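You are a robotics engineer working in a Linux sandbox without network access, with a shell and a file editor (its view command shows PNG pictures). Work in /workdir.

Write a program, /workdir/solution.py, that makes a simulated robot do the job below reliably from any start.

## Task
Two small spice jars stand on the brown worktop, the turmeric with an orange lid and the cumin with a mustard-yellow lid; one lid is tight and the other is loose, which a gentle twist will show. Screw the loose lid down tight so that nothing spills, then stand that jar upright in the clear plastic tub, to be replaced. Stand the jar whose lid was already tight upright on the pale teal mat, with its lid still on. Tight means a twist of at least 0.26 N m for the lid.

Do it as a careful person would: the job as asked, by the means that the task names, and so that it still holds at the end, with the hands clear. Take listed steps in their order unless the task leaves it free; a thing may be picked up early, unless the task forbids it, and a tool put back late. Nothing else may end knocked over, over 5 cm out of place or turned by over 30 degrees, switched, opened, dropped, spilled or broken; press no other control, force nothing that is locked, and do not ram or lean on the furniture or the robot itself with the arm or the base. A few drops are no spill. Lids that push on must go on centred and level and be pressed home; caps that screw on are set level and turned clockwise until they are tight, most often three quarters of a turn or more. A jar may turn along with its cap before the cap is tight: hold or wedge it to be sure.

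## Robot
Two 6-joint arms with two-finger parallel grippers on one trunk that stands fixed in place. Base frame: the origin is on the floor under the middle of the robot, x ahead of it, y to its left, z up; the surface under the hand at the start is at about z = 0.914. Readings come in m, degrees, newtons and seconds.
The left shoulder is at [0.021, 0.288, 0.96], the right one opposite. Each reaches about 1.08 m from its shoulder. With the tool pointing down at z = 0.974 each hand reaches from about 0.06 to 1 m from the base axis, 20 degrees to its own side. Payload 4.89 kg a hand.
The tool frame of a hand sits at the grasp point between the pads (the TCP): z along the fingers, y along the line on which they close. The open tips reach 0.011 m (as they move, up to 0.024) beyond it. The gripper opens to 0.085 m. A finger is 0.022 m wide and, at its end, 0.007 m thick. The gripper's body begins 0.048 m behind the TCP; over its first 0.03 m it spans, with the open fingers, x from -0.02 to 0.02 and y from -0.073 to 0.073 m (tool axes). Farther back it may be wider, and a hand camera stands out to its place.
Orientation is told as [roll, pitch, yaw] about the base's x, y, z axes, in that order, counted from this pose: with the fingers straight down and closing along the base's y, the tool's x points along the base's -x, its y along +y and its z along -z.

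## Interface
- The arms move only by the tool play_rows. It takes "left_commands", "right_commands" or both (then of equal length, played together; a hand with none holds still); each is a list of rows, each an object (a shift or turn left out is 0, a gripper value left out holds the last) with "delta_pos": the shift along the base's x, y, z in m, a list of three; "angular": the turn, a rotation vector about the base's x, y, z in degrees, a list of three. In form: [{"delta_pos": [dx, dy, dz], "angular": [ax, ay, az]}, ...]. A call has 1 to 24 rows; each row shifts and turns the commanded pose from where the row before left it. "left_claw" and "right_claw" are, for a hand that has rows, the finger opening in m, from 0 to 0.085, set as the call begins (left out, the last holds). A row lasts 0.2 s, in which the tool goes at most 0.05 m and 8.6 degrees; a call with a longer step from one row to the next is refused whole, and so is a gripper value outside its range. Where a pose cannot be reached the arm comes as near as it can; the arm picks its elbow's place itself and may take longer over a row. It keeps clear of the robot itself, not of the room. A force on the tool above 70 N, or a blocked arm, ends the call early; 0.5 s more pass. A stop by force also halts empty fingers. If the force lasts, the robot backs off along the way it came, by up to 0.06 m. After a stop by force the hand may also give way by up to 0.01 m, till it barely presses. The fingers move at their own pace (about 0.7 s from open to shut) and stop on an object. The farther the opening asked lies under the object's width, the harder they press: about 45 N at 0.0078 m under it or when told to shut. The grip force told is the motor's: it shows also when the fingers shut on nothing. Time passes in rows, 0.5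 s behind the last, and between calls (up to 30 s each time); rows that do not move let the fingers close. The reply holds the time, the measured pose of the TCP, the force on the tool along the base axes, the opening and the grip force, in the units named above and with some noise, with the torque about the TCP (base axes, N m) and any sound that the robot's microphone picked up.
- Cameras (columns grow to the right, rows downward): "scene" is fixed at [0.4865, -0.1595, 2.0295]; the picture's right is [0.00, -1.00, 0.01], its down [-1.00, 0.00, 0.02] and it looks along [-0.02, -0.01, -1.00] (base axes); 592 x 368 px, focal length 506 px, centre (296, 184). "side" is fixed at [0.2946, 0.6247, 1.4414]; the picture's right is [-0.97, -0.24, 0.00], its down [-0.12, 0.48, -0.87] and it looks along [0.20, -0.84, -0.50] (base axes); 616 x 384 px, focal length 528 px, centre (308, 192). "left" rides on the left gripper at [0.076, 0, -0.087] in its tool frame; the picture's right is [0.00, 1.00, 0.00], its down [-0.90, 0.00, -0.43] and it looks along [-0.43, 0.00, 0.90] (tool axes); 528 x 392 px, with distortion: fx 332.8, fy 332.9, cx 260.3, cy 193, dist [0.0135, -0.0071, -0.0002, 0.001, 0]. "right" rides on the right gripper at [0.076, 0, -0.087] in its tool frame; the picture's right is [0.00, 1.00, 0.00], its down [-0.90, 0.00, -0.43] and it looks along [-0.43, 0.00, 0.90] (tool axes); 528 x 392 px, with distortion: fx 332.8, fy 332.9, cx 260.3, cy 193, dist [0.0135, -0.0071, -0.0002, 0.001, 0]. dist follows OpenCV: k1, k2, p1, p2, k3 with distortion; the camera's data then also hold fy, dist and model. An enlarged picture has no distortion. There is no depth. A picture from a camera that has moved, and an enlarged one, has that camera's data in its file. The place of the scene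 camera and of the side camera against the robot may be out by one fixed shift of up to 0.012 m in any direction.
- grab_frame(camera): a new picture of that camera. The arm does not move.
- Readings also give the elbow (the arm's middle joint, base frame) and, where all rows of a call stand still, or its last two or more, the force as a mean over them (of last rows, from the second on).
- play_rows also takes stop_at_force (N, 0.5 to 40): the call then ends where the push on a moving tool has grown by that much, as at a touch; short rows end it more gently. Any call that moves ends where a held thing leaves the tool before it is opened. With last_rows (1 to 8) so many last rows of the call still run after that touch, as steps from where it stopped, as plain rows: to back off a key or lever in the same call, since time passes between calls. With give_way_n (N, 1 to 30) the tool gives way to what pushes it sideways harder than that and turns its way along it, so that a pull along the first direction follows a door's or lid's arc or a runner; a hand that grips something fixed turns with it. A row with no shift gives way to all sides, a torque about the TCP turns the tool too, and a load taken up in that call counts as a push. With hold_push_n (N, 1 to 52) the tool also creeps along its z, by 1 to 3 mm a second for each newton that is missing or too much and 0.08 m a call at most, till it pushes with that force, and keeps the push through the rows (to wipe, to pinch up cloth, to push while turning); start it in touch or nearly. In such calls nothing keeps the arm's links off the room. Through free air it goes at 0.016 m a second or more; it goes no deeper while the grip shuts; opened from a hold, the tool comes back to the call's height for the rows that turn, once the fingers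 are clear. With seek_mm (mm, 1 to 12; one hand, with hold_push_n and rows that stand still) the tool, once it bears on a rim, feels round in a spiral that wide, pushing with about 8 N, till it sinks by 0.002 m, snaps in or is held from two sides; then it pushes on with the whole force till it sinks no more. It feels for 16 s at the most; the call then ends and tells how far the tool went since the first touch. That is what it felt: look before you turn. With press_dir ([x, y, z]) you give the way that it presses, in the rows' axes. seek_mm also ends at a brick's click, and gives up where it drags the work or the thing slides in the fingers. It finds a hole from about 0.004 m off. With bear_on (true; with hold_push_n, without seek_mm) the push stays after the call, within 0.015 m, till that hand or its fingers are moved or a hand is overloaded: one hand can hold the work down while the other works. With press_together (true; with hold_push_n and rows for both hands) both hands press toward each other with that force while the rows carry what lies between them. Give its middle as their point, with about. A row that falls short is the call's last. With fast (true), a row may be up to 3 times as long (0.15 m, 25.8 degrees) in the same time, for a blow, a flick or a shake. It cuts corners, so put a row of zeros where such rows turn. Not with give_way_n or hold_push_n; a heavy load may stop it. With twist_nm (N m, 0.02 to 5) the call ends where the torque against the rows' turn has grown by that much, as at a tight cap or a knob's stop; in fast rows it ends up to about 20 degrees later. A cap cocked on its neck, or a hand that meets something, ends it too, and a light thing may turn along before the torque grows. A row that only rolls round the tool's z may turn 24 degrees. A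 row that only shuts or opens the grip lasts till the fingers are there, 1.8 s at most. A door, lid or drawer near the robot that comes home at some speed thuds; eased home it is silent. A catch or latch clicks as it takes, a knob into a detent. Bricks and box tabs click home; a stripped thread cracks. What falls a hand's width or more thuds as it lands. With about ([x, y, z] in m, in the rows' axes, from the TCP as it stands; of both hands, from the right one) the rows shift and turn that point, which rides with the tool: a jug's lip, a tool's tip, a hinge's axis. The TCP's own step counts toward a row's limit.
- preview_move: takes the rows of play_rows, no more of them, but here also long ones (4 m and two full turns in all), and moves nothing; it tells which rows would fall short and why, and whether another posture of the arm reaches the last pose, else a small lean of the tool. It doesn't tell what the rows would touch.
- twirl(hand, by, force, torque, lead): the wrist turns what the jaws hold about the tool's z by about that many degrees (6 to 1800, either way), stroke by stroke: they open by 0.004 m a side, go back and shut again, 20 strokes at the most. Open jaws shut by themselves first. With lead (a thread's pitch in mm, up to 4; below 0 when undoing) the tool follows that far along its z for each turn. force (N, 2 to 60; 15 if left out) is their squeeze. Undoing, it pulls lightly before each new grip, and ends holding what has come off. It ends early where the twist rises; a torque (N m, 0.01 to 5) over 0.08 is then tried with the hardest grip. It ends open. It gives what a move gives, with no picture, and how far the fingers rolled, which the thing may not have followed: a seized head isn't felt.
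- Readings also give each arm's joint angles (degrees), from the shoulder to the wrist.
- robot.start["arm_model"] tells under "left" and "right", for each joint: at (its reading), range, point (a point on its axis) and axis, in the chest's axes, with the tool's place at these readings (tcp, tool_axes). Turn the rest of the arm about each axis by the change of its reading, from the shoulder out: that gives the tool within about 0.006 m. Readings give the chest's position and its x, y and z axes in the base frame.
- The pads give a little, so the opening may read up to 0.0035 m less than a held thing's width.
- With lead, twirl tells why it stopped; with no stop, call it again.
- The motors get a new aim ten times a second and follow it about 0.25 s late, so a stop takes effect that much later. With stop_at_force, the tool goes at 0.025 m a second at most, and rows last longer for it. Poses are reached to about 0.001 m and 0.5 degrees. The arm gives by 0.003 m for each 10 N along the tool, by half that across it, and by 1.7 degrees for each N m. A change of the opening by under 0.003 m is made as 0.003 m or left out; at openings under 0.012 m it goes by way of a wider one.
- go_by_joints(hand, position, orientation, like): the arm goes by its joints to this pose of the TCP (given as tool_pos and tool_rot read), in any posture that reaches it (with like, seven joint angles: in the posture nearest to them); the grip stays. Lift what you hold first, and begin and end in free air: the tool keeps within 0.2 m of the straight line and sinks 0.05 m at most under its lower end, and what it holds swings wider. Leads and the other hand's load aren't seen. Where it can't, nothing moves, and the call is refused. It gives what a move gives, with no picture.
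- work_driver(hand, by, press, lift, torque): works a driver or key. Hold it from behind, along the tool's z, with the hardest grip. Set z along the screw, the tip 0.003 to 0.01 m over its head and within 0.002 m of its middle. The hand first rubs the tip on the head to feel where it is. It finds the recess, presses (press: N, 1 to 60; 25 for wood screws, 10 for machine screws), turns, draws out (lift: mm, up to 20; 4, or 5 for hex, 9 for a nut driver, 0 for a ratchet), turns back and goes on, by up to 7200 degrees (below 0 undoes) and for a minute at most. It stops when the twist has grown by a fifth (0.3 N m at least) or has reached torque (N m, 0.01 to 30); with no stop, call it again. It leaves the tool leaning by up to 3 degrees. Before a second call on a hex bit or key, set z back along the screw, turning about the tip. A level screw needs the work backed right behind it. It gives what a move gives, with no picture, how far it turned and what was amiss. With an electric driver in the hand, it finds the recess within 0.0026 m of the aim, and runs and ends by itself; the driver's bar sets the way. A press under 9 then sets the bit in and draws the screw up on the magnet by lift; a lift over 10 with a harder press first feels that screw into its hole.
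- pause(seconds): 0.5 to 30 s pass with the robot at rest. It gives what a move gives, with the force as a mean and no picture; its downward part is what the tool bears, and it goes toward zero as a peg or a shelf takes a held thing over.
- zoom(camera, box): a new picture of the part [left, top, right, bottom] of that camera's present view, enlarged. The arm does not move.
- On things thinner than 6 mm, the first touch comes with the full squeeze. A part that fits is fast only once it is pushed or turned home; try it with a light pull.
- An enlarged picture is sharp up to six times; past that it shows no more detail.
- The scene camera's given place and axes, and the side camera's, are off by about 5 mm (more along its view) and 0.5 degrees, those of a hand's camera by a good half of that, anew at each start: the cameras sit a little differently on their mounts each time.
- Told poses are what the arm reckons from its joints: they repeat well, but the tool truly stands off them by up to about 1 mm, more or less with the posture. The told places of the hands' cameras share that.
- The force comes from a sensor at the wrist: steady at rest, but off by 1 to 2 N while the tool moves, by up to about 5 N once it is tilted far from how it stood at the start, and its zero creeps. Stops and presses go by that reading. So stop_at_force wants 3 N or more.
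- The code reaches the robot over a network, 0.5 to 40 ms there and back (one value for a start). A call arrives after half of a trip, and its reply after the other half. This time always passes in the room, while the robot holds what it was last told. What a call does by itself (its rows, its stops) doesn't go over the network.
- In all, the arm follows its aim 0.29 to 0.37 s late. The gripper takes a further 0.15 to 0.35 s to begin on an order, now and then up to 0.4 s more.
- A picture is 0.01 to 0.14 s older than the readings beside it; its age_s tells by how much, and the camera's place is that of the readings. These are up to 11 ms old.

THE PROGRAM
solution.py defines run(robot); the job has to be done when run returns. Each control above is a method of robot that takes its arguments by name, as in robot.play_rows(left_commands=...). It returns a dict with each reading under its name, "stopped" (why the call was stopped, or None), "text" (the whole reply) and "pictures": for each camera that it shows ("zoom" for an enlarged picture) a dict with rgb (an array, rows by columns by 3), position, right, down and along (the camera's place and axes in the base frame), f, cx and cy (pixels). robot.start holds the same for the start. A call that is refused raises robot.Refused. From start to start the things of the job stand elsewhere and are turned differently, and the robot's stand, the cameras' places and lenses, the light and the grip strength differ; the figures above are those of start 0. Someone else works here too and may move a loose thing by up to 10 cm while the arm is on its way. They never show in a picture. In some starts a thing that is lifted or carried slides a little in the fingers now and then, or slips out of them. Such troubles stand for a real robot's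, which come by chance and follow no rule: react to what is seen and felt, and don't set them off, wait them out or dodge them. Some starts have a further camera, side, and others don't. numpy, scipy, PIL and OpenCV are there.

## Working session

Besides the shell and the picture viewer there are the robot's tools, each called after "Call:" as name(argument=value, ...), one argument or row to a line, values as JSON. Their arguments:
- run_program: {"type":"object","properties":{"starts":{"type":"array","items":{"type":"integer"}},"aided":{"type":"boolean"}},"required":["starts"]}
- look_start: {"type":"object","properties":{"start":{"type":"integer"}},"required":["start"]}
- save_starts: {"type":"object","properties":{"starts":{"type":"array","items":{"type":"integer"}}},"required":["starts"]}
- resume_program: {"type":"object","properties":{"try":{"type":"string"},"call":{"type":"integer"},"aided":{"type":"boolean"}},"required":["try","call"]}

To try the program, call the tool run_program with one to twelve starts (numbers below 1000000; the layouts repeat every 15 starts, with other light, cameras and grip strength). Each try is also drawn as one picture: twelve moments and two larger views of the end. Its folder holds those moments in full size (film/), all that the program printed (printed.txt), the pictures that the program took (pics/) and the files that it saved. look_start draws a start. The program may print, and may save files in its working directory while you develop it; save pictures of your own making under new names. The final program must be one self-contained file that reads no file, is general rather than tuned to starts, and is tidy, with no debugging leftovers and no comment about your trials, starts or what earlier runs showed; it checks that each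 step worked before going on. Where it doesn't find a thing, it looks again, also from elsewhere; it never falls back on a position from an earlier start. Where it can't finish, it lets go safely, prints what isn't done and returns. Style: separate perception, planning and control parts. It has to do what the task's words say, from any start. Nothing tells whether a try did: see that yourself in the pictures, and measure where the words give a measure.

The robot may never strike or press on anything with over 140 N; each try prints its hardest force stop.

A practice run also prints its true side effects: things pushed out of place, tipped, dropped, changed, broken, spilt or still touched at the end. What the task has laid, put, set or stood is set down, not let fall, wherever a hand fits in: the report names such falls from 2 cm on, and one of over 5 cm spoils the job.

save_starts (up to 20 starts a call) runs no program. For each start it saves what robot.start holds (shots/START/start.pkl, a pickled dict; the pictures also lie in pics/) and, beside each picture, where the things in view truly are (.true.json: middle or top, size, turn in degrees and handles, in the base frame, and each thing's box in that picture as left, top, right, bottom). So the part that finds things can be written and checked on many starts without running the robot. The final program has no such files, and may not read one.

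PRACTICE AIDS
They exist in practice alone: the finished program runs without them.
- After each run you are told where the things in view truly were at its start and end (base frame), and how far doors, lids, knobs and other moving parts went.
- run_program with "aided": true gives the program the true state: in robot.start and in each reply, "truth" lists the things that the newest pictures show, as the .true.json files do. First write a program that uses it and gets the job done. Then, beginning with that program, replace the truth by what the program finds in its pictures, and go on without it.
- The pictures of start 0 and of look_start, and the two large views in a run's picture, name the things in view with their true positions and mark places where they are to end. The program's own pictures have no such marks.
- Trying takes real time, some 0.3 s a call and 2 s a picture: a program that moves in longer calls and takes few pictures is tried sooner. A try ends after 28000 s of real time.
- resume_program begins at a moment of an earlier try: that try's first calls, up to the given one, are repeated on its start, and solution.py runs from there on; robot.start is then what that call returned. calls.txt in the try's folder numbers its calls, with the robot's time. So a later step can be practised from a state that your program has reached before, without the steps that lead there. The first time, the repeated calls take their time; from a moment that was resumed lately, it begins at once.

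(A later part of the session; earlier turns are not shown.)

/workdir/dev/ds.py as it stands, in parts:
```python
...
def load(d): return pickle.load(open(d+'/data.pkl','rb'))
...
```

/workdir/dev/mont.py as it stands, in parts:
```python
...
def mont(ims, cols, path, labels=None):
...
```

```bash
cd /workdir; cat dev/ds.py dev/mont.py dev/tri.py dev/mp.py; ls shots/0 shots/0/pics; cat shots/0/pics/000_right.true.json | head -80
```

```text
import pickle,sys,glob
sys.path.insert(0,'/workdir/dev')
from mont import mont
def load(d): return pickle.load(open(d+'/data.pkl','rb'))
if __name__=='__main__':
    D=load(sys.argv[1]); sel=sys.argv[3:]
    x=[d for d in D if not sel or d[0]+':'+d[1] in sel]
    mont([d[2]['rgb'] for d in x],4,sys.argv[2],[d[0]+':'+d[1] for d in x])
import pickle, sys
import numpy as np, cv2
from PIL import Image
def mont(ims, cols, path, labels=None):
    h=max(i.shape[0] for i in ims); w=max(i.shape[1] for i in ims)
    rows=(len(ims)+cols-1)//cols
    M=np.zeros((rows*h,cols*w,3),np.uint8)
    for k,i in enumerate(ims):
        r,c=divmod(k,cols); i=np.ascontiguousarray(i).copy()
        if labels: cv2.putText(i,str(labels[k]),(5,18),0,0.6,(255,255,0),2)
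        M[r*h:r*h+i.shape[0],c*w:c*w+i.shape[1]]=i
    Image.fromarray(M).save(path)
if __name__=='__main__':
    cam=sys.argv[1]; ids=[int(a) for a in sys.argv[3:]]
    ims=[pickle.load(open(f'shots/{i}/start.pkl','rb'))['pictures'][cam]['rgb'] for i in ids]
    mont(ims,3,sys.argv[2],ids)
import pickle, numpy as np
np.set_printoptions(precision=3,suppress=True)
def ray(p,u,v):
    d=p['along']+p['right']*(u-p['cx'])/p['f']+p['down']*(v-p['cy'])/p['f']; return p['position'],d/np.linalg.norm(d)
def tri(rs):
    A=np.zeros((3,3));b=np.zeros(3)
    for o,d in rs:
        M=np.eye(3)-np.outer(d,d);A+=M;b+=M@o
    x=np.linalg.solve(A,b); return x,[round(float(np.linalg.norm(np.cross(x-o,d))),4) for o,d in rs]
def onz(r,z): o,d=r; return o+d*(z-o[2])/d[2]
def ony(r,y): o,d=r; return o+d*(y-o[1])/d[1]
if __name__=='__main__':
    P=pickle.load(open('shots/6/start.pkl','rb'))['pictures']
    a=lambda u,v:ray(P['side'],u/2,v/2); b=lambda u,v:ray(P['scene'],u/2,v/2)
    print('offset .05,-.05')
    print('shelf top corner',tri([a(341,78),b(234,327)])); print(ony(a(341,107),0.08))
    print('counter right front',tri([a(654,451),b(857,302)]))
    print('counter left front',tri([a(600,612),b(425,497)]))
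    print('pitcher knob',tri([a(381,283),b(581,130)]))
    print('handle top',tri([a(396,317),b(518,222)]))
    print('cupboard bottom right', ony(a(440,30),-0.36),ony(a(440,30),-0.3),ony(a(440,30),-0.5))
    print('stove handle',tri([a(665,732),b(443,545)]))
    print('plate corner',tri([a(849,542),b(868,495)]))
    print('left wrist top', tri([a(570,0),b(310,520)]))
    for z in (1.4,1.45,1.5): print(onz(b(300,95),z),onz(b(470,15),z))
    P=pickle.load(open('shots/2/start.pkl','rb'))['pictures']
    for z in (1.4,1.45,1.5): print(onz(ray(P['scene'],140,22),z),onz(ray(P['scene'],532,12),z))
import sys, numpy as np
sys.path.insert(0,'/workdir/dev')
from mont import mont
from PIL import Image
import os
fs=sys.argv[3:]
mont([np.array(Image.open(f).convert('RGB')) for f in fs],int(sys.argv[2]),sys.argv[1],[os.path.basename(f)[:-4] for f in fs])
shots/0:
pics
start.pkl

shots/0/pics:
000_left.json
000_left.png
000_left.true.json
000_right.json
000_right.png
000_right.true.json
000_scene.json
000_scene.png
000_scene.true.json
000_side.json
000_side.png
000_side.true.json
{"time_s": 0.0, "things": [{"name": "spice jar", "centre": [0.612, -0.015, 0.964], "size": [0.043, 0.043, 0.1], "yaw": 102.0, "tilt": 0, "foot_top_z": [0.914, 1.014], "box": [515, 185, 532, 221]}, {"name": "notions tub", "top": [0.49, -0.25, 0.918], "size": [0.11, 0.072], "yaw": -94.0}, {"name": "spice jar", "centre": [0.538, 0.089, 0.964], "size": [0.043, 0.043, 0.1], "yaw": -126.0, "tilt": 0, "foot_top_z": [0.914, 1.014]}, {"name": "drying mat", "centre": [0.68, -0.455, 0.917], "size": [0.215, 0.42, 0.006], "yaw": -90.0, "tilt": 0, "foot_top_z": [0.914, 0.92], "box": [76, 80, 273, 351]}, {"name": "lid", "centre": [0.538, 0.089, 1.008], "size": [0.039, 0.039, 0.018], "yaw": -126.0, "tilt": 0, "foot_top_z": [0.999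, 1.017]}, {"name": "lid", "centre": [0.612, -0.015, 1.011], "size": [0.039, 0.039, 0.018], "yaw": 102.0, "tilt": 0, "foot_top_z": [1.002, 1.02]}, {"name": "pitcher lid", "centre": [0.721, -0.247, 1.171], "size": [0.166, 0.144, 0.038], "yaw": -62.0, "tilt": 0, "foot_top_z": [1.152, 1.19]}, {"name": "glass jar", "centre": [0.65, -0.412, 1.012], "size": [0.12, 0.117, 0.185], "yaw": -90.0, "tilt": 0, "foot_top_z": [0.92, 1.105], "box": [147, 186, 269, 375]}, {"name": "notions tub", "centre": [0.49, -0.25, 0.939], "size": [0.13, 0.09, 0.05], "yaw": -90.0, "tilt": 0, "foot_top_z": [0.914, 0.964], "box": [304, 60, 447, 153]}, {"name": "water pitcher", "centre": [0.712, -0.231, 1.039], "size": [0.239, 0.14, 0.25], "yaw": -62.0, "tilt": 0, "foot_top_z": [0.914, 1.164], "box": [297, 230, 532, 395]}, {"name": "mixing bowl", "centre": [0.805, -0.472, 1.074], "size": [0.184, 0.179, 0.096], "yaw": -90.0, "tilt": 0, "foot_top_z": [1.026, 1.122], "box": [87, 359, 227, 395]}, {"name": "lid", "centre": [0.91, 0.065, 1.048], "size": [0.102, 0.101, 0.015], "yaw": -80.0, "tilt": 0, "foot_top_z": [1.04, 1.055]}, {"name": "coffee jug", "centre": [0.821, -0.1, 1.02], "size": [0.173, 0.128, 0.132], "yaw": 180.0, "tilt": 0, "foot_top_z": [0.953, 1.086], "handles": [[0.746, -0.1, 1.031]]}, {"name": "cooking pot", "centre": [0.805, -0.472, 0.99], "size": [0.16, 0.156, 0.14], "yaw": -90.0, "tilt": 0, "foot_top_z": [0.92, 1.06], "box": [92, 275, 237, 395]}, {"name": "coffee canister", "centre": [0.91, 0.065, 0.983], "size": [0.11, 0.11, 0.138], "yaw": -80.0, "tilt": 0, "foot_top_z": [0.914, 1.052]}, {"name": "coffee machine lid", "centre": [0.888, -0.099, 1.22], "handles": [[0.755, -0.1, 1.219]], "moves": "turns", "axis": [0.0, 1.0, 0.0], "pivot": [1.002, -0.1, 1.212], "now": -0.0, "shut_open": [0.0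, 100.0]}]}
```

```bash
cd /workdir; python dev/ds.py runs/005_start1 dev/m1.png tubmat:right survey:scene survey:left survey:right Apre:right Ahover:right Adown:right Aheld:right Aheld:left Wabove:right Wabove:left Wup:right; python dev/ds.py runs/005_start1 dev/m2.png Wlid:right Wside:left Wheld:left Wturned:right tubfar:right tubbeside:right tubraised:right tubover:right Tup:right Tdone:right matraised:right matover:right Gabove:right Gup:right Gdone:right Gdone:scene
```

```text
(no output)
```

View /workdir/dev/m1.png

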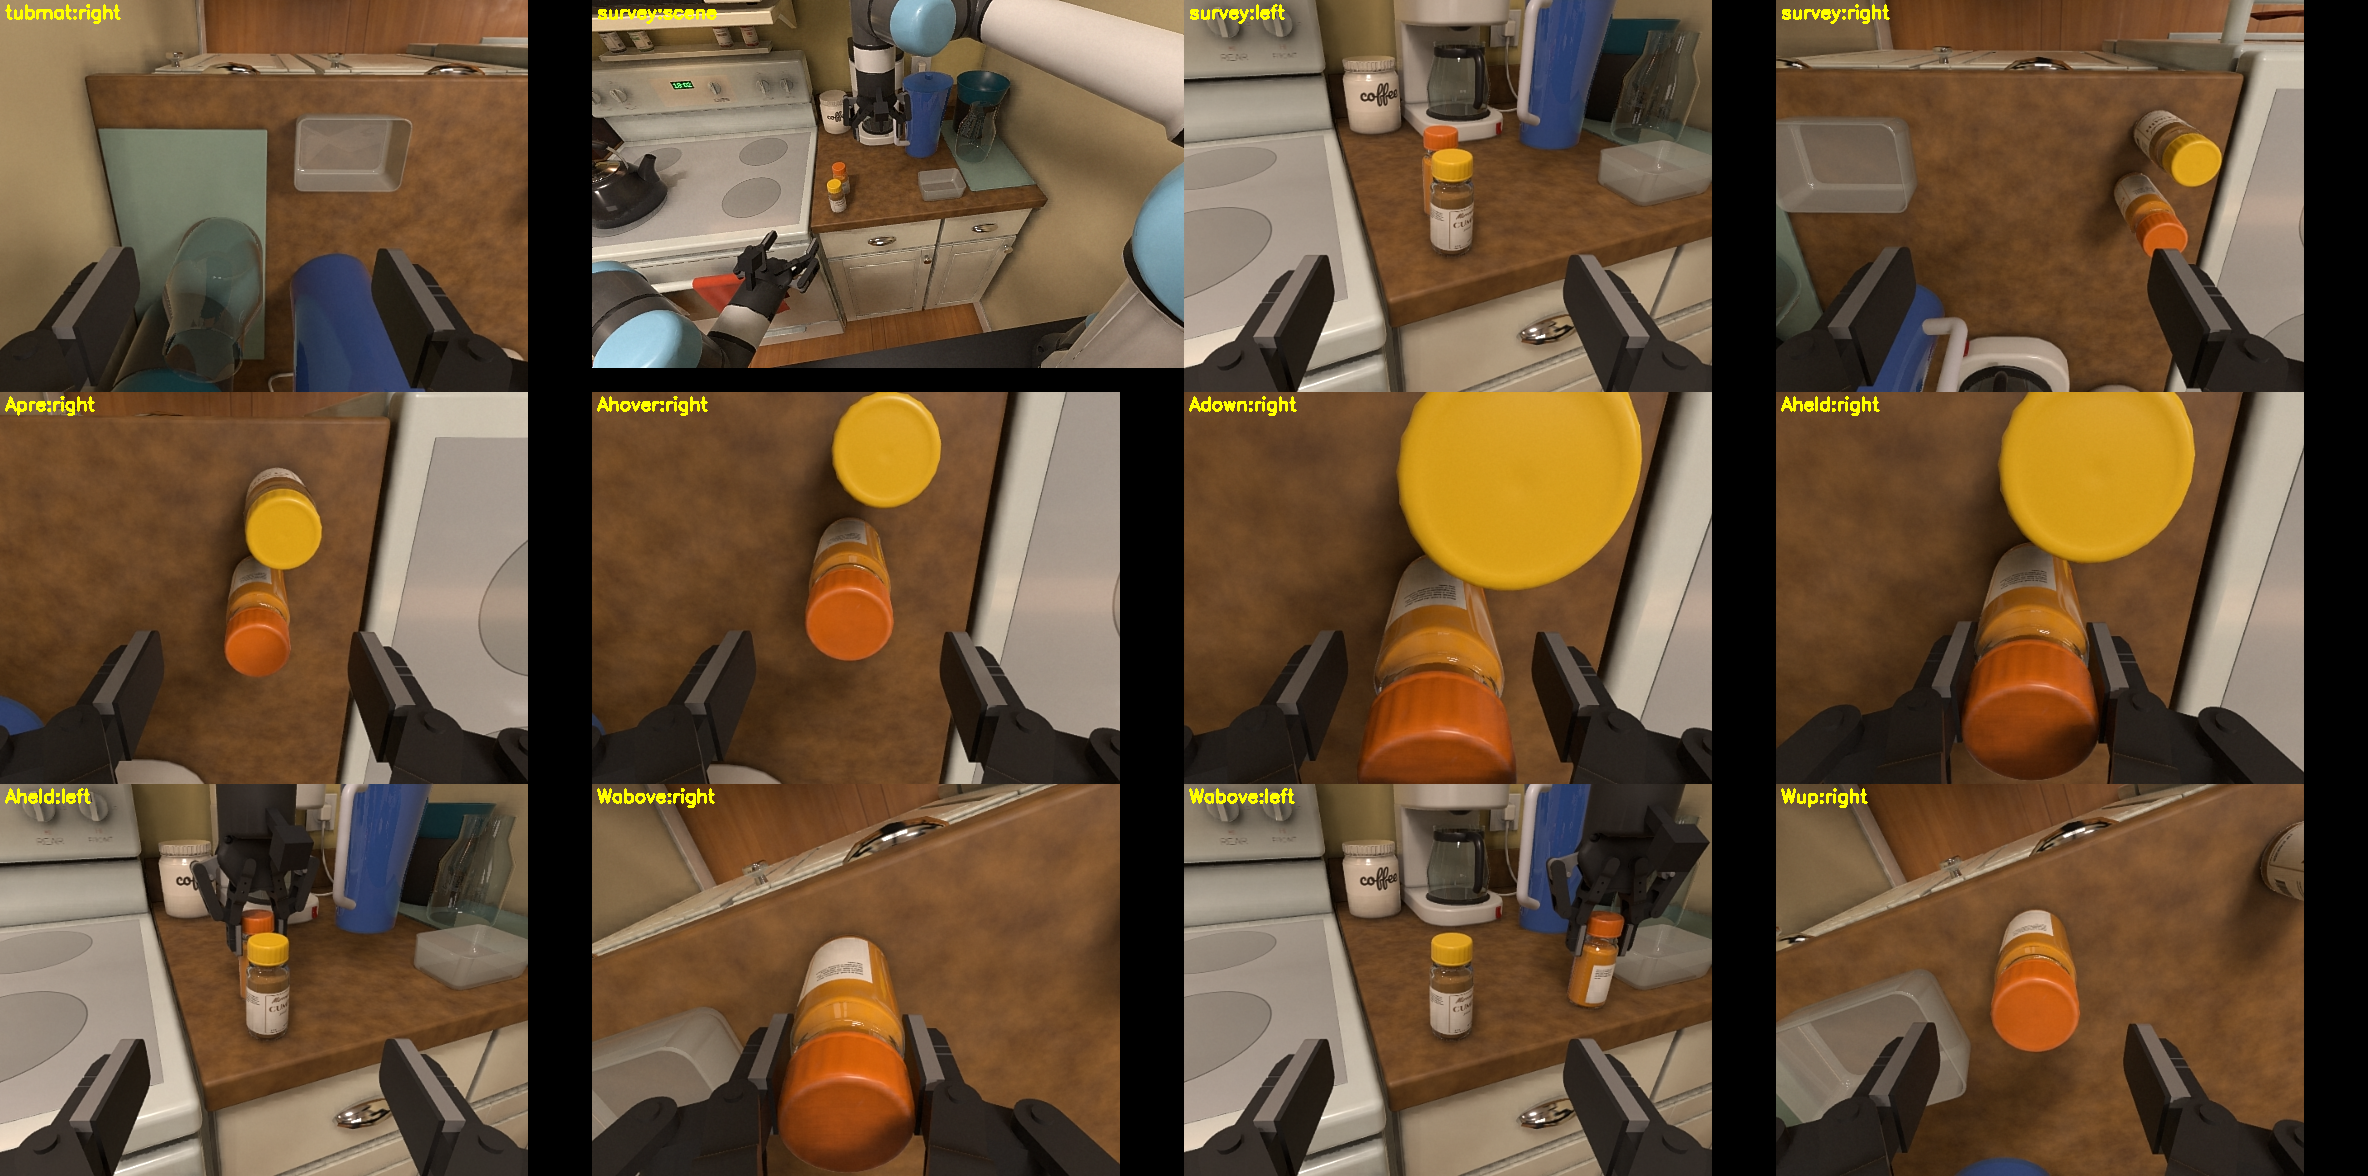

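View /workdir/dev/m2.png

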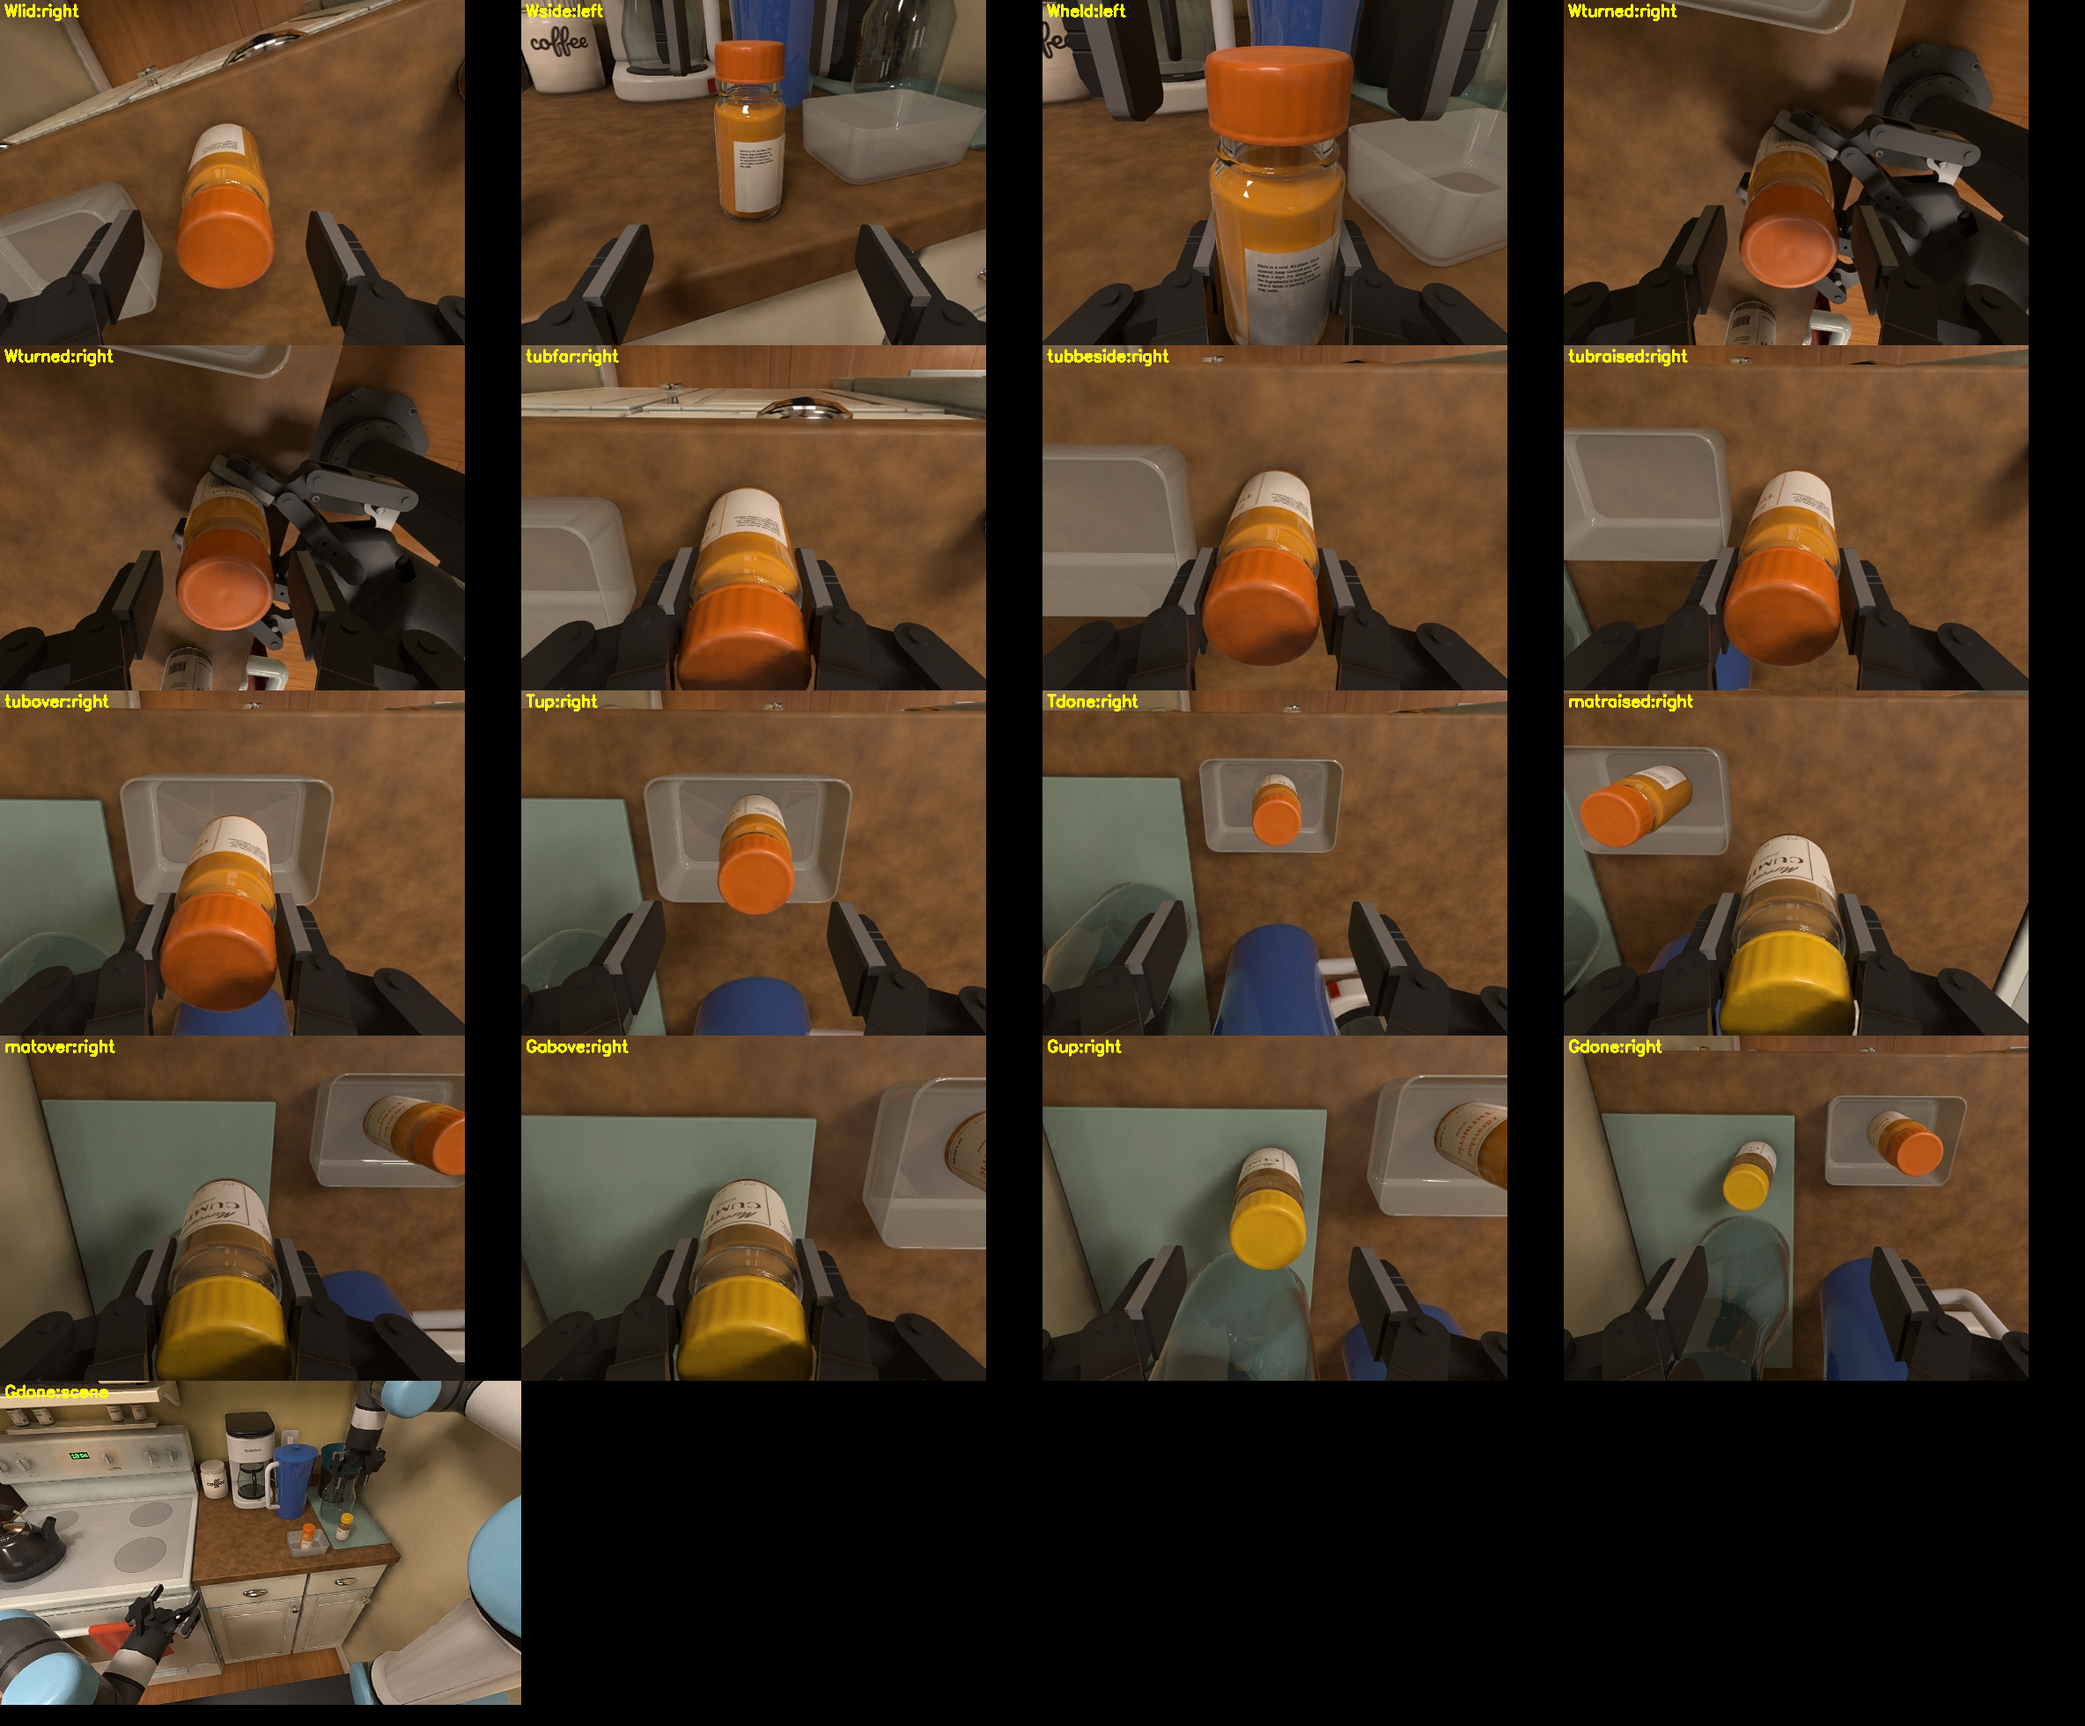

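```bash
cd /workdir; cat > dev/m4.py <<'E'
import sys,pickle; sys.path.insert(0,'dev')
from mont import mont
import cv2
for cam in ('right','left'):
    ims=[cv2.resize(pickle.load(open(f'shots/{i}/start.pkl','rb'))['pictures'][cam]['rgb'],None,fx=.75,fy=.75,interpolation=cv2.INTER_AREA) for i in range(20)]
    mont(ims,5,f'dev/m_{cam}.png',list(range(20)))
p=pickle.load(open('shots/3/start.pkl','rb'))
for c,v in p['pictures'].items(): print(c,{k:(x if k!='rgb' else x.shape) for k,x in v.items()})
print([k for k in p])
E
python dev/m4.py
```

```text
scene {'position': array([0.5196, 0.1706, 1.9826]), 'right': array([-0.9871,  0.1604,  0.    ]), 'down': array([ 0.1495,  0.9205, -0.361 ]), 'along': array([-0.0579, -0.3563, -0.9326]), 'f': 439.0, 'cx': 296.0, 'cy': 184.0, 'age_s': 0.034, 'rgb': (368, 592, 3)}
right {'position': array([ 0.393 , -0.3086,  1.3049]), 'right': array([ 0.0018,  1.    , -0.0018]), 'down': array([ 9.023e-01, -8.000e-04,  4.311e-01]), 'along': array([ 0.4311, -0.0024, -0.9023]), 'f': 332.8, 'cx': 260.3, 'cy': 193.0, 'fy': 332.9, 'dist': array([ 0.0135, -0.0071, -0.0002,  0.001 ,  0.    ]), 'model': 'radial', 'age_s': 0.052, 'rgb': (392, 528, 3)}
left {'position': array([0.3011, 0.0838, 1.3171]), 'right': array([-3.0e-04,  1.0e+00, -1.2e-03]), 'down': array([9.028e-01, 8.000e-04, 4.301e-01]), 'along': array([ 0.4301, -0.001 , -0.9028]), 'f': 332.8, 'cx': 260.3, 'cy': 193.0, 'fy': 332.9, 'dist': array([ 0.0135, -0.0071, -0.0002,  0.001 ,  0.    ]), 'model': 'radial', 'age_s': 0.048, 'rgb': (392, 528, 3)}
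side {'position': array([0.1356, 0.629 , 1.3723]), 'right': array([-0.9369, -0.3496,  0.    ]), 'down': array([-0.1311,  0.3513, -0.927 ]), 'along': array([ 0.3241, -0.8685, -0.375 ]), 'f': 527.5, 'cx': 308.0, 'cy': 192.0, 'age_s': 0.038, 'rgb': (384, 616, 3)}
['stopped', 'text', 't', 'left_tool_pos', 'left_tool_rot', 'left_wrist_force', 'left_ft_torque', 'left_width', 'left_grip_force', 'left_joint angles', 'left_elbow', 'right_tool_pos', 'right_tool_rot', 'right_wrist_force', 'right_ft_torque', 'right_width', 'right_grip_force', 'right_joint angles', 'right_elbow', 'chest position', 'chest axes', 'pictures', 'arm_model']
```

View /workdir/dev/m_right.png

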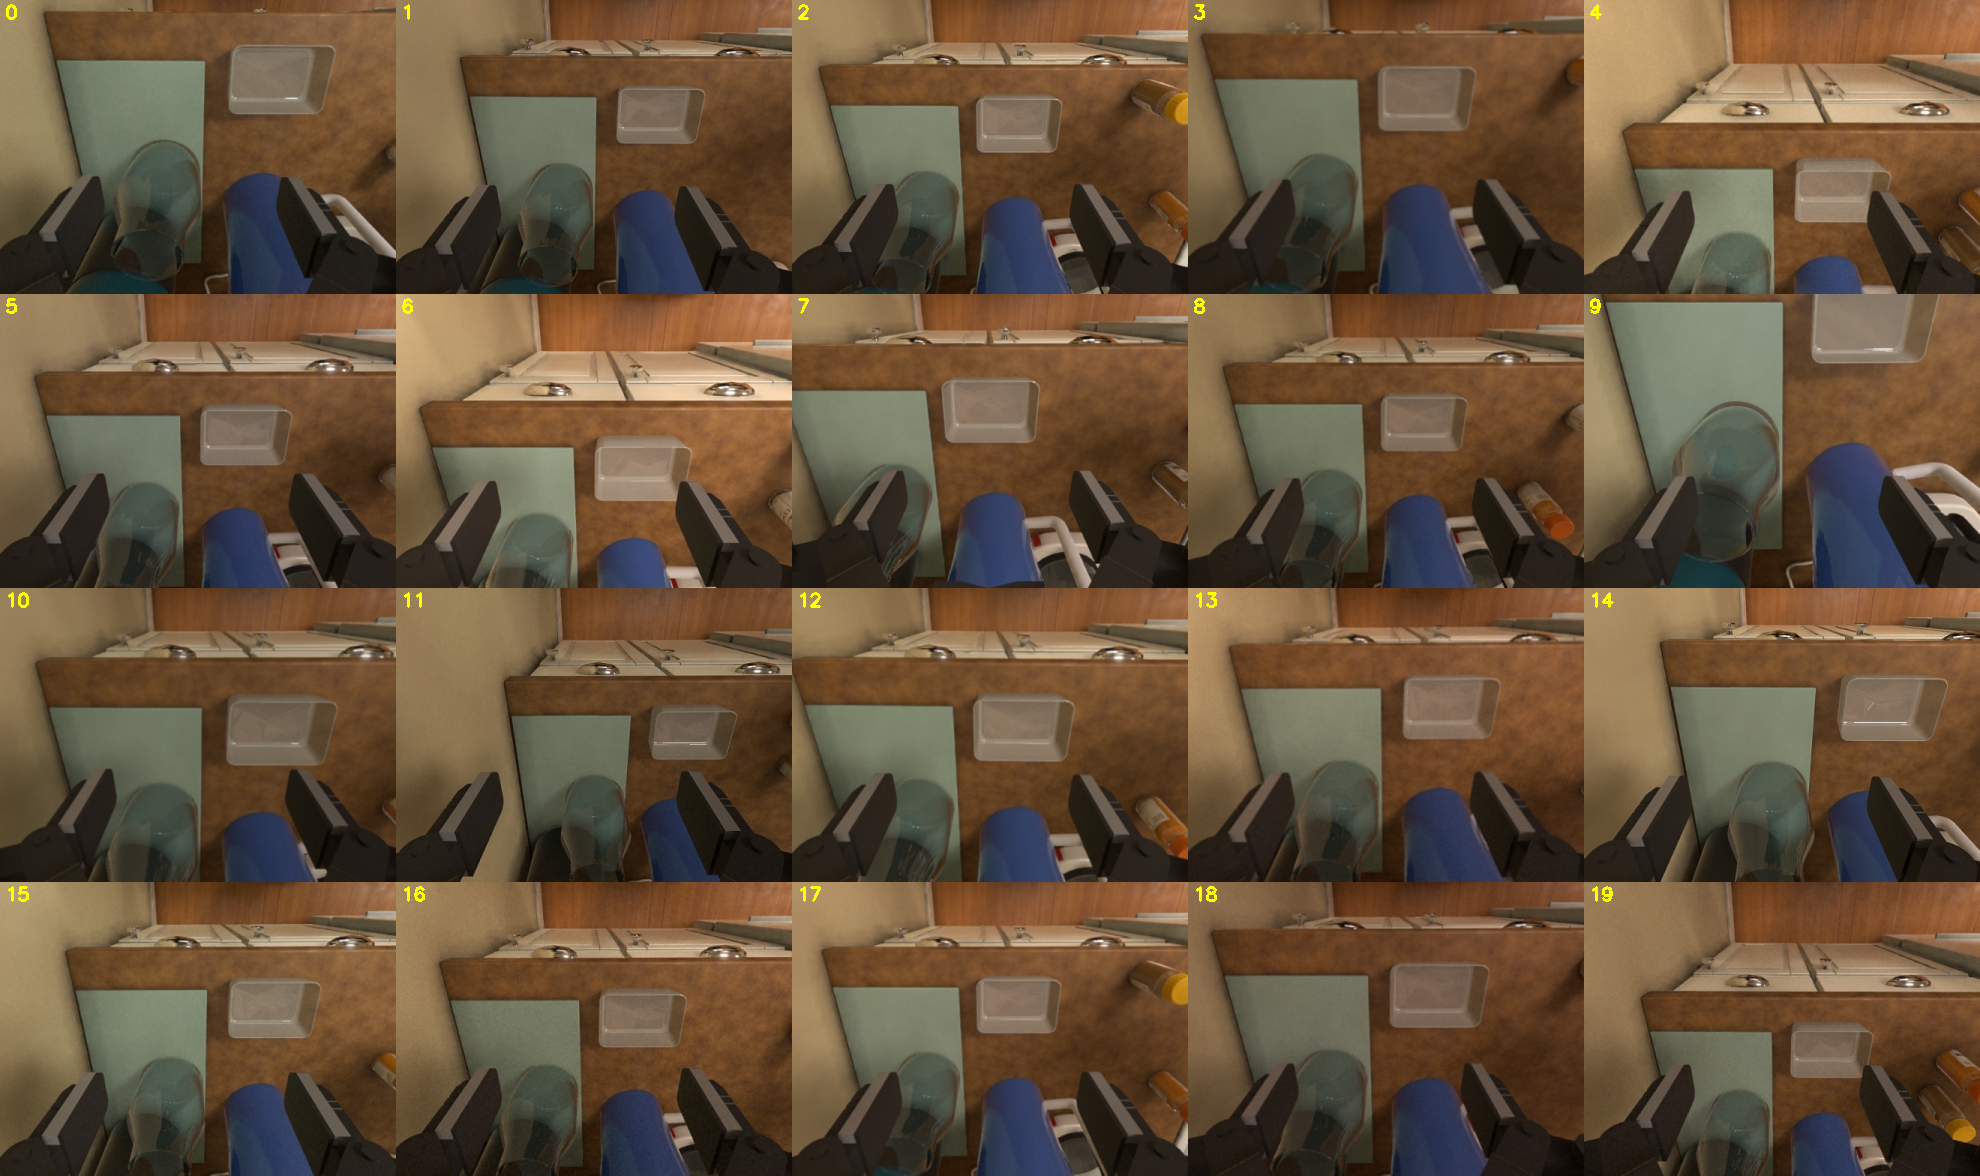

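View /workdir/dev/m_left.png

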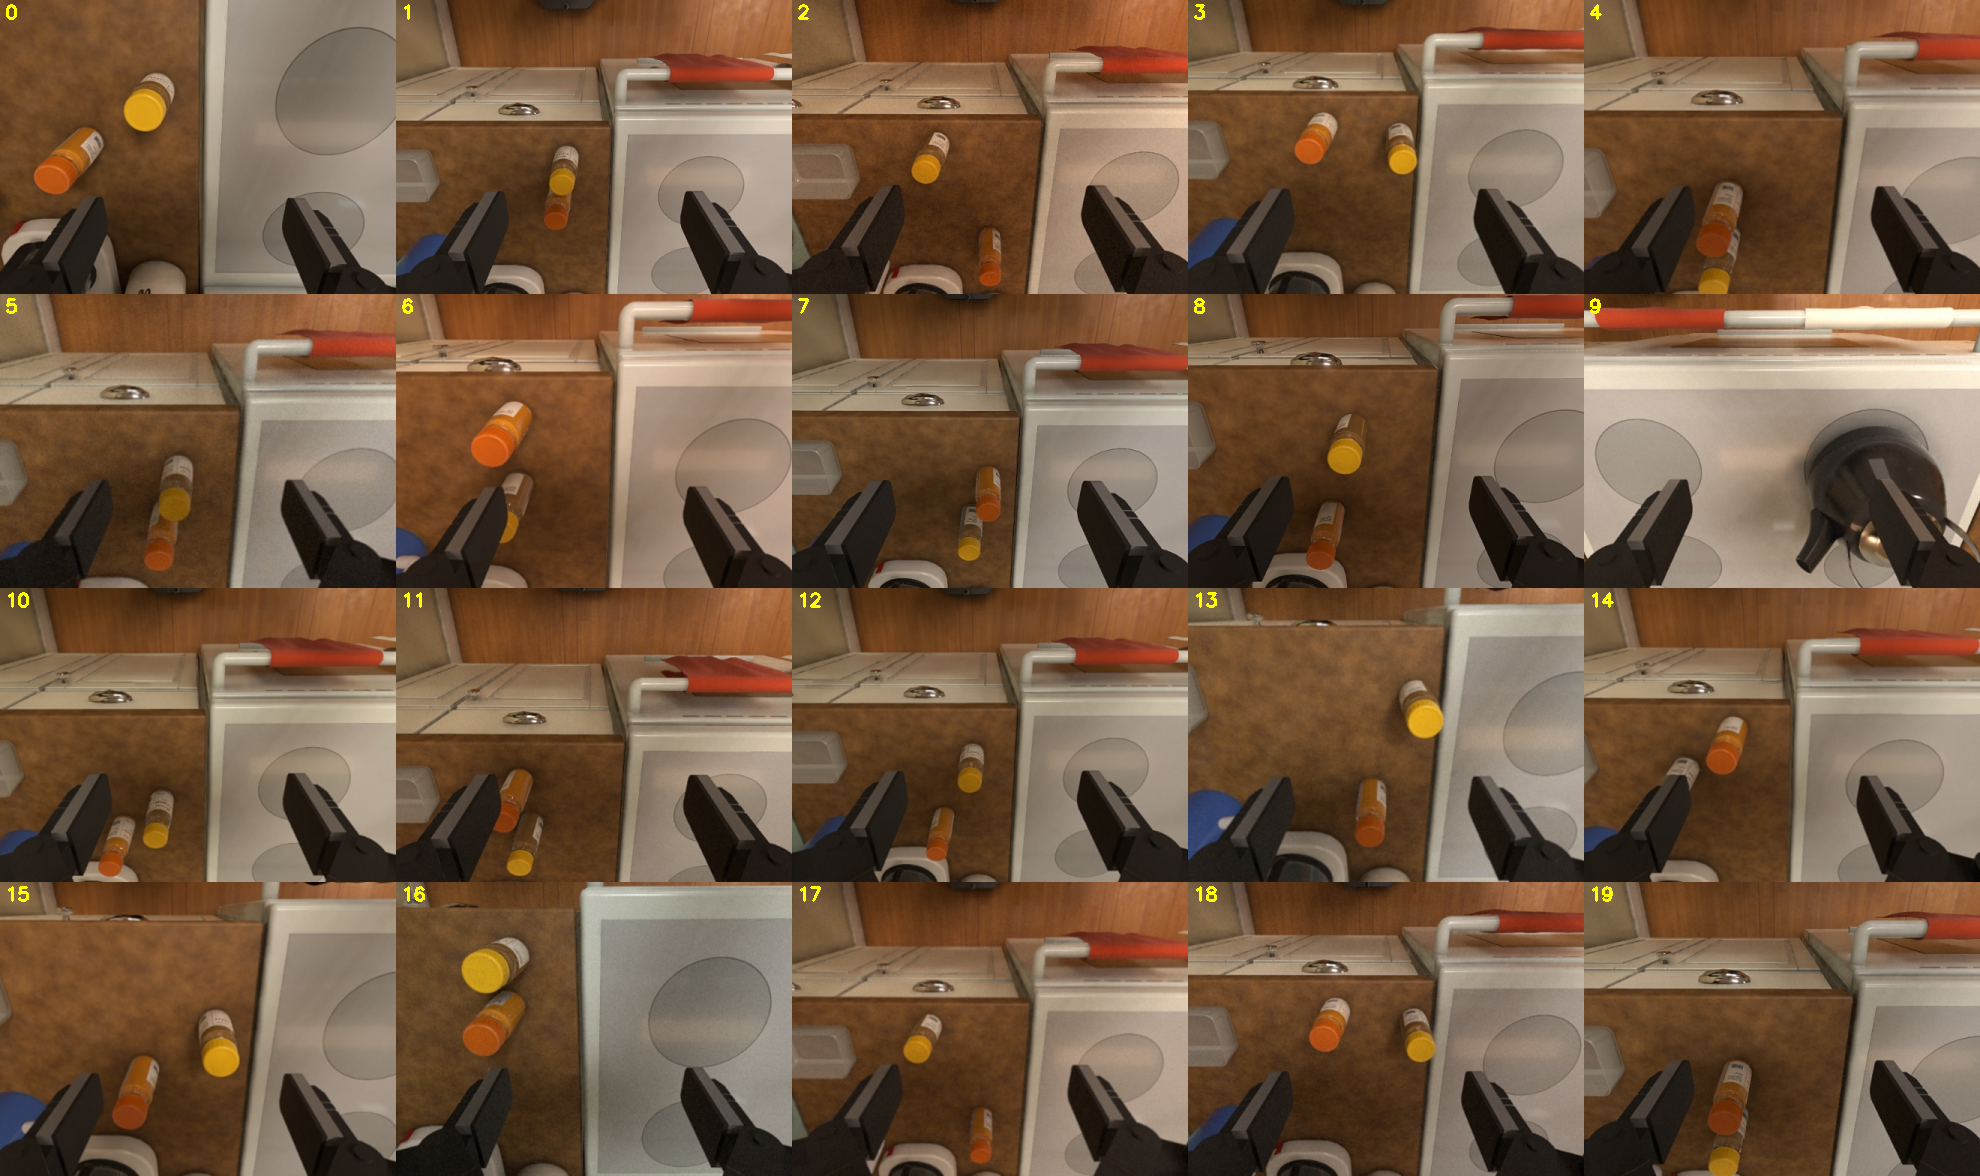

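```bash
cd /workdir; cat > dev/data.py <<'E'
import pickle,json,glob,numpy as np,os
def shots(ids=None):
    for d in sorted(glob.glob('/workdir/shots/*'),key=lambda s:int(s.split('/')[-1])):
        i=int(d.split('/')[-1])
        if ids is not None and i not in ids: continue
        s=pickle.load(open(d+'/start.pkl','rb'))
        T={}
        for f in glob.glob(d+'/pics/*.true.json'):
            for t in json.load(open(f))['things']: T[t['name']+str(t.get('centre',t.get('top')))]=t
        for c,p in s['pictures'].items(): yield f's{i}','start',c,p,list(T.values()),s
def runs(pat='005_start*'):
    for d in sorted(glob.glob('/workdir/runs/'+pat)):
        if not os.path.exists(d+'/data.pkl'): continue
        for tag,c,p,tr,rd in pickle.load(open(d+'/data.pkl','rb')): yield d.split('/')[-1],tag,c,p,tr,rd
def proj(p,P):
    d=np.atleast_2d(P)-p['position']; z=d@p['along']; x=d@p['right']/z; y=d@p['down']/z
    if 'dist' in p:
        k1,k2,p1,p2,k3=p['dist']; r=x*x+y*y; g=1+k1*r+k2*r*r+k3*r**3
        x,y=x*g+2*p1*x*y+p2*(r+2*x*x),y*g+p1*(r+2*y*y)+2*p2*x*y
    return np.c_[p['cx']+p['f']*x,p['cy']+p.get('fy',p['f'])*y]
def lids(tr): return sorted([t for t in tr if t['name']=='lid' and t['size'][0]<.05],key=lambda t:-t['centre'][2])
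E
cat > dev/c1.py <<'E'
import sys; sys.path.insert(0,'dev')
from data import *
from scipy.spatial.transform import Rotation as Rot
np.set_printoptions(precision=3,suppress=True,linewidth=170)
for n,tag,c,p,tr,s in shots():
    if c in('right',):
        M=Rot.from_euler('xyz',s[c+'_tool_rot'],degrees=True).as_matrix()@np.diag([-1.,1,-1])
        print(n,c,M.T@(p['position']-s[c+'_tool_pos']),M.T@p['along'],p['f'],p['cx'],p['cy'],p['rgb'].shape,p.get('dist'))
E
python dev/c1.py
cat > dev/c2.py <<'E'
import sys; sys.path.insert(0,'dev')
from data import *
import itertools, cv2
import matplotlib; matplotlib.use('Agg')
E
python -c "import matplotlib" 2>&1
```

```text
s0 right [ 0.077 -0.001 -0.087] [-0.43  -0.001  0.903] 332.8 260.3 193.0 (392, 528, 3) [ 0.013 -0.007 -0.     0.001  0.   ]
s1 right [ 0.076 -0.001 -0.087] [-0.432 -0.002  0.902] 332.8 260.3 193.0 (392, 528, 3) [ 0.013 -0.007 -0.     0.001  0.   ]
s2 right [ 0.076  0.    -0.087] [-0.431  0.002  0.902] 332.8 260.3 193.0 (392, 528, 3) [ 0.013 -0.007 -0.     0.001  0.   ]
s3 right [ 0.075 -0.    -0.087] [-0.431 -0.002  0.902] 332.8 260.3 193.0 (392, 528, 3) [ 0.013 -0.007 -0.     0.001  0.   ]
s4 right [ 0.077  0.    -0.087] [-0.431  0.     0.902] 332.8 260.3 193.0 (392, 528, 3) [ 0.013 -0.007 -0.     0.001  0.   ]
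s5 right [ 0.078 -0.001 -0.087] [-0.43  -0.001  0.903] 332.8 260.3 193.0 (392, 528, 3) [ 0.013 -0.007 -0.     0.001  0.   ]
s6 right [ 0.077 -0.    -0.087] [-0.43   0.     0.903] 332.8 260.3 193.0 (392, 528, 3) [ 0.013 -0.007 -0.     0.001  0.   ]
s7 right [ 0.077  0.    -0.086] [-0.431 -0.     0.902] 332.8 260.3 193.0 (392, 528, 3) [ 0.013 -0.007 -0.     0.001  0.   ]
s8 right [ 0.077 -0.    -0.087] [-0.431  0.     0.902] 332.8 260.3 193.0 (392, 528, 3) [ 0.013 -0.007 -0.     0.001  0.   ]
s9 right [ 0.078  0.001 -0.087] [-0.431  0.001  0.902] 332.8 260.3 193.0 (392, 528, 3) [ 0.013 -0.007 -0.     0.001  0.   ]
s10 right [ 0.076  0.    -0.087] [-0.431  0.     0.902] 332.8 260.3 193.0 (392, 528, 3) [ 0.013 -0.007 -0.     0.001  0.   ]
s11 right [ 0.076 -0.    -0.087] [-0.429  0.001  0.903] 332.8 260.3 193.0 (392, 528, 3) [ 0.013 -0.007 -0.     0.001  0.   ]
s12 right [ 0.077 -0.001 -0.087] [-0.43  -0.001  0.903] 332.8 260.3 193.0 (392, 528, 3) [ 0.013 -0.007 -0.     0.001  0.   ]
s13 right [ 0.076  0.001 -0.087] [-0.43   0.001  0.903] 332.8 260.3 193.0 (392, 528, 3) [ 0.013 -0.007 -0.     0.001  0.   ]
s14 right [ 0.076 -0.001 -0.087] [-0.43  -0.002  0.903] 332.8 260.3 193.0 (392, 528, 3) [ 0.013 -0.007 -0.     0.001  0.   ]
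s15 right [ 0.076 -0.001 -0.087] [-0.433 -0.001  0.901] 332.8 260.3 193.0 (392, 528, 3) [ 0.013 -0.007 -0.     0.001  0.   ]
s16 right [ 0.077  0.    -0.087] [-0.429  0.     0.903] 332.8 260.3 193.0 (392, 528, 3) [ 0.013 -0.007 -0.     0.001  0.   ]
s17 right [ 0.077  0.    -0.087] [-0.43   0.001  0.903] 332.8 260.3 193.0 (392, 528, 3) [ 0.013 -0.007 -0.     0.001  0.   ]
s18 right [ 0.077  0.001 -0.088] [-0.431  0.001  0.903] 332.8 260.3 193.0 (392, 528, 3) [ 0.013 -0.007 -0.     0.001  0.   ]
s19 right [ 0.076  0.001 -0.087] [-0.431 -0.001  0.902] 332.8 260.3 193.0 (392, 528, 3) [ 0.013 -0.007 -0.     0.001  0.   ]
Traceback (most recent call last):
  File "<string>", line 1, in <module>
    import matplotlib
ModuleNotFoundError: No module named 'matplotlib'
```

```bash
cd /workdir; cat > dev/c2.py <<'E'
import sys; sys.path.insert(0,'dev')
from data import *
import itertools, cv2
np.set_printoptions(precision=2,suppress=True,linewidth=170)
S={}
def samp(p,P):
    d=np.atleast_2d(P)-p['position']
    if (d@p['along']<.02).any(): return None
    uv=proj(p,P).round().astype(int); h,w=p['rgb'].shape[:2]
    if (uv<2).any() or (uv[:,0]>w-3).any() or (uv[:,1]>h-3).any(): return None
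    im=cv2.GaussianBlur(p['rgb'],(0,0),1).astype(float)
    return np.median(im[uv[:,1],uv[:,0]],0)
ring=np.array([[np.cos(a),np.sin(a),0] for a in np.arange(0,6.28,.7)])
for n,tag,c,p,tr,s in itertools.chain(shots(),runs()):
    if c not in('left','right'): continue
    if tag not in('start','survey','Apre','Ahover','Bhover','Wup','Wlid','Wturned','tubover','matover','Gup','Tup'): continue
    L=lids(tr); tub=[t for t in tr if t['name']=='notions tub' and 'centre' in t]
    def add(k,v):
        if v is not None: S.setdefault(k,[]).append(v)
    for t in L:
        v=samp(p,np.array(t['centre'])+[0,0,.009]+ring*.009)
        if v is not None and v[0]>2*v[2]: add('orange' if v[1]<.62*v[0] else 'yellow',v)
    if tub:
        T=np.array(tub[0]['centre'])*[1,1,0]+[0,0,.914]
        v=samp(p,T+ring*.02); add('tub',v if v is not None and v[0]<2*v[2] else None)
        for o in ([-.06,.1,0],[0,.12,0],[.08,.1,0],[-.06,-.2,0]):
            v=samp(p,T+o+ring*.006); add('top',v if v is not None and v[0]>1.5*v[2] else None)
        v=samp(p,T+[.02,-.2,.006]+ring*.01); add('mat',v if v is not None and v[1]>70 else None)
        v=samp(p,T+[-.25,.1,-.914]+ring*.03); add('floor',v)
for k,v in S.items():
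    v=np.array(v); q=lambda x:np.percentile(x,[0,5,50,95,100])
    print(k,len(v),'R',q(v[:,0]),'G/R',q(v[:,1]/v[:,0]),'B/R',q(v[:,2]/v[:,0]),'hue',q(60*(v[:,1]-v[:,2])/(v[:,0]-v[:,2]+1e-6)) if k!='mat' else '')
E
python dev/c2.py
```

```text
tub 62 R [ 89.  101.3 125.  158.8 163. ] G/R [0.71 0.77 0.85 0.89 0.9 ] B/R [0.5  0.59 0.7  0.75 0.76] hue [17.81 23.79 29.33 34.78 38.75]
top 297 R [ 35.   49.4 111.  159.4 230. ] G/R [0.44 0.6  0.66 0.7  0.84] B/R [0.05 0.27 0.35 0.44 0.64] hue [22.73 24.99 27.89 30.   41.67]
mat 34 R [ 96.    98.   117.5  140.35 147.  ] G/R [0.99 1.02 1.05 1.07 1.1 ] B/R [0.81 0.82 0.86 0.91 0.92] hue 
orange 81 R [ 72. 129. 186. 238. 255.] G/R [0.4  0.43 0.46 0.52 0.6 ] B/R [0.06 0.08 0.11 0.27 0.38] hue [17.14 19.02 22.88 24.37 25.79]
yellow 55 R [ 49.  152.3 214.  254.3 255. ] G/R [0.63 0.66 0.71 0.75 0.76] B/R [0.06 0.08 0.11 0.21 0.32] hue [31.67 37.14 40.69 42.45 43.64]
floor 29 R [ 66.   74.4  98.  134.  137. ] G/R [0.53 0.56 0.6  0.71 0.72] B/R [0.21 0.23 0.28 0.48 0.49] hue [23.28 23.83 26.4  27.4  27.54]
```

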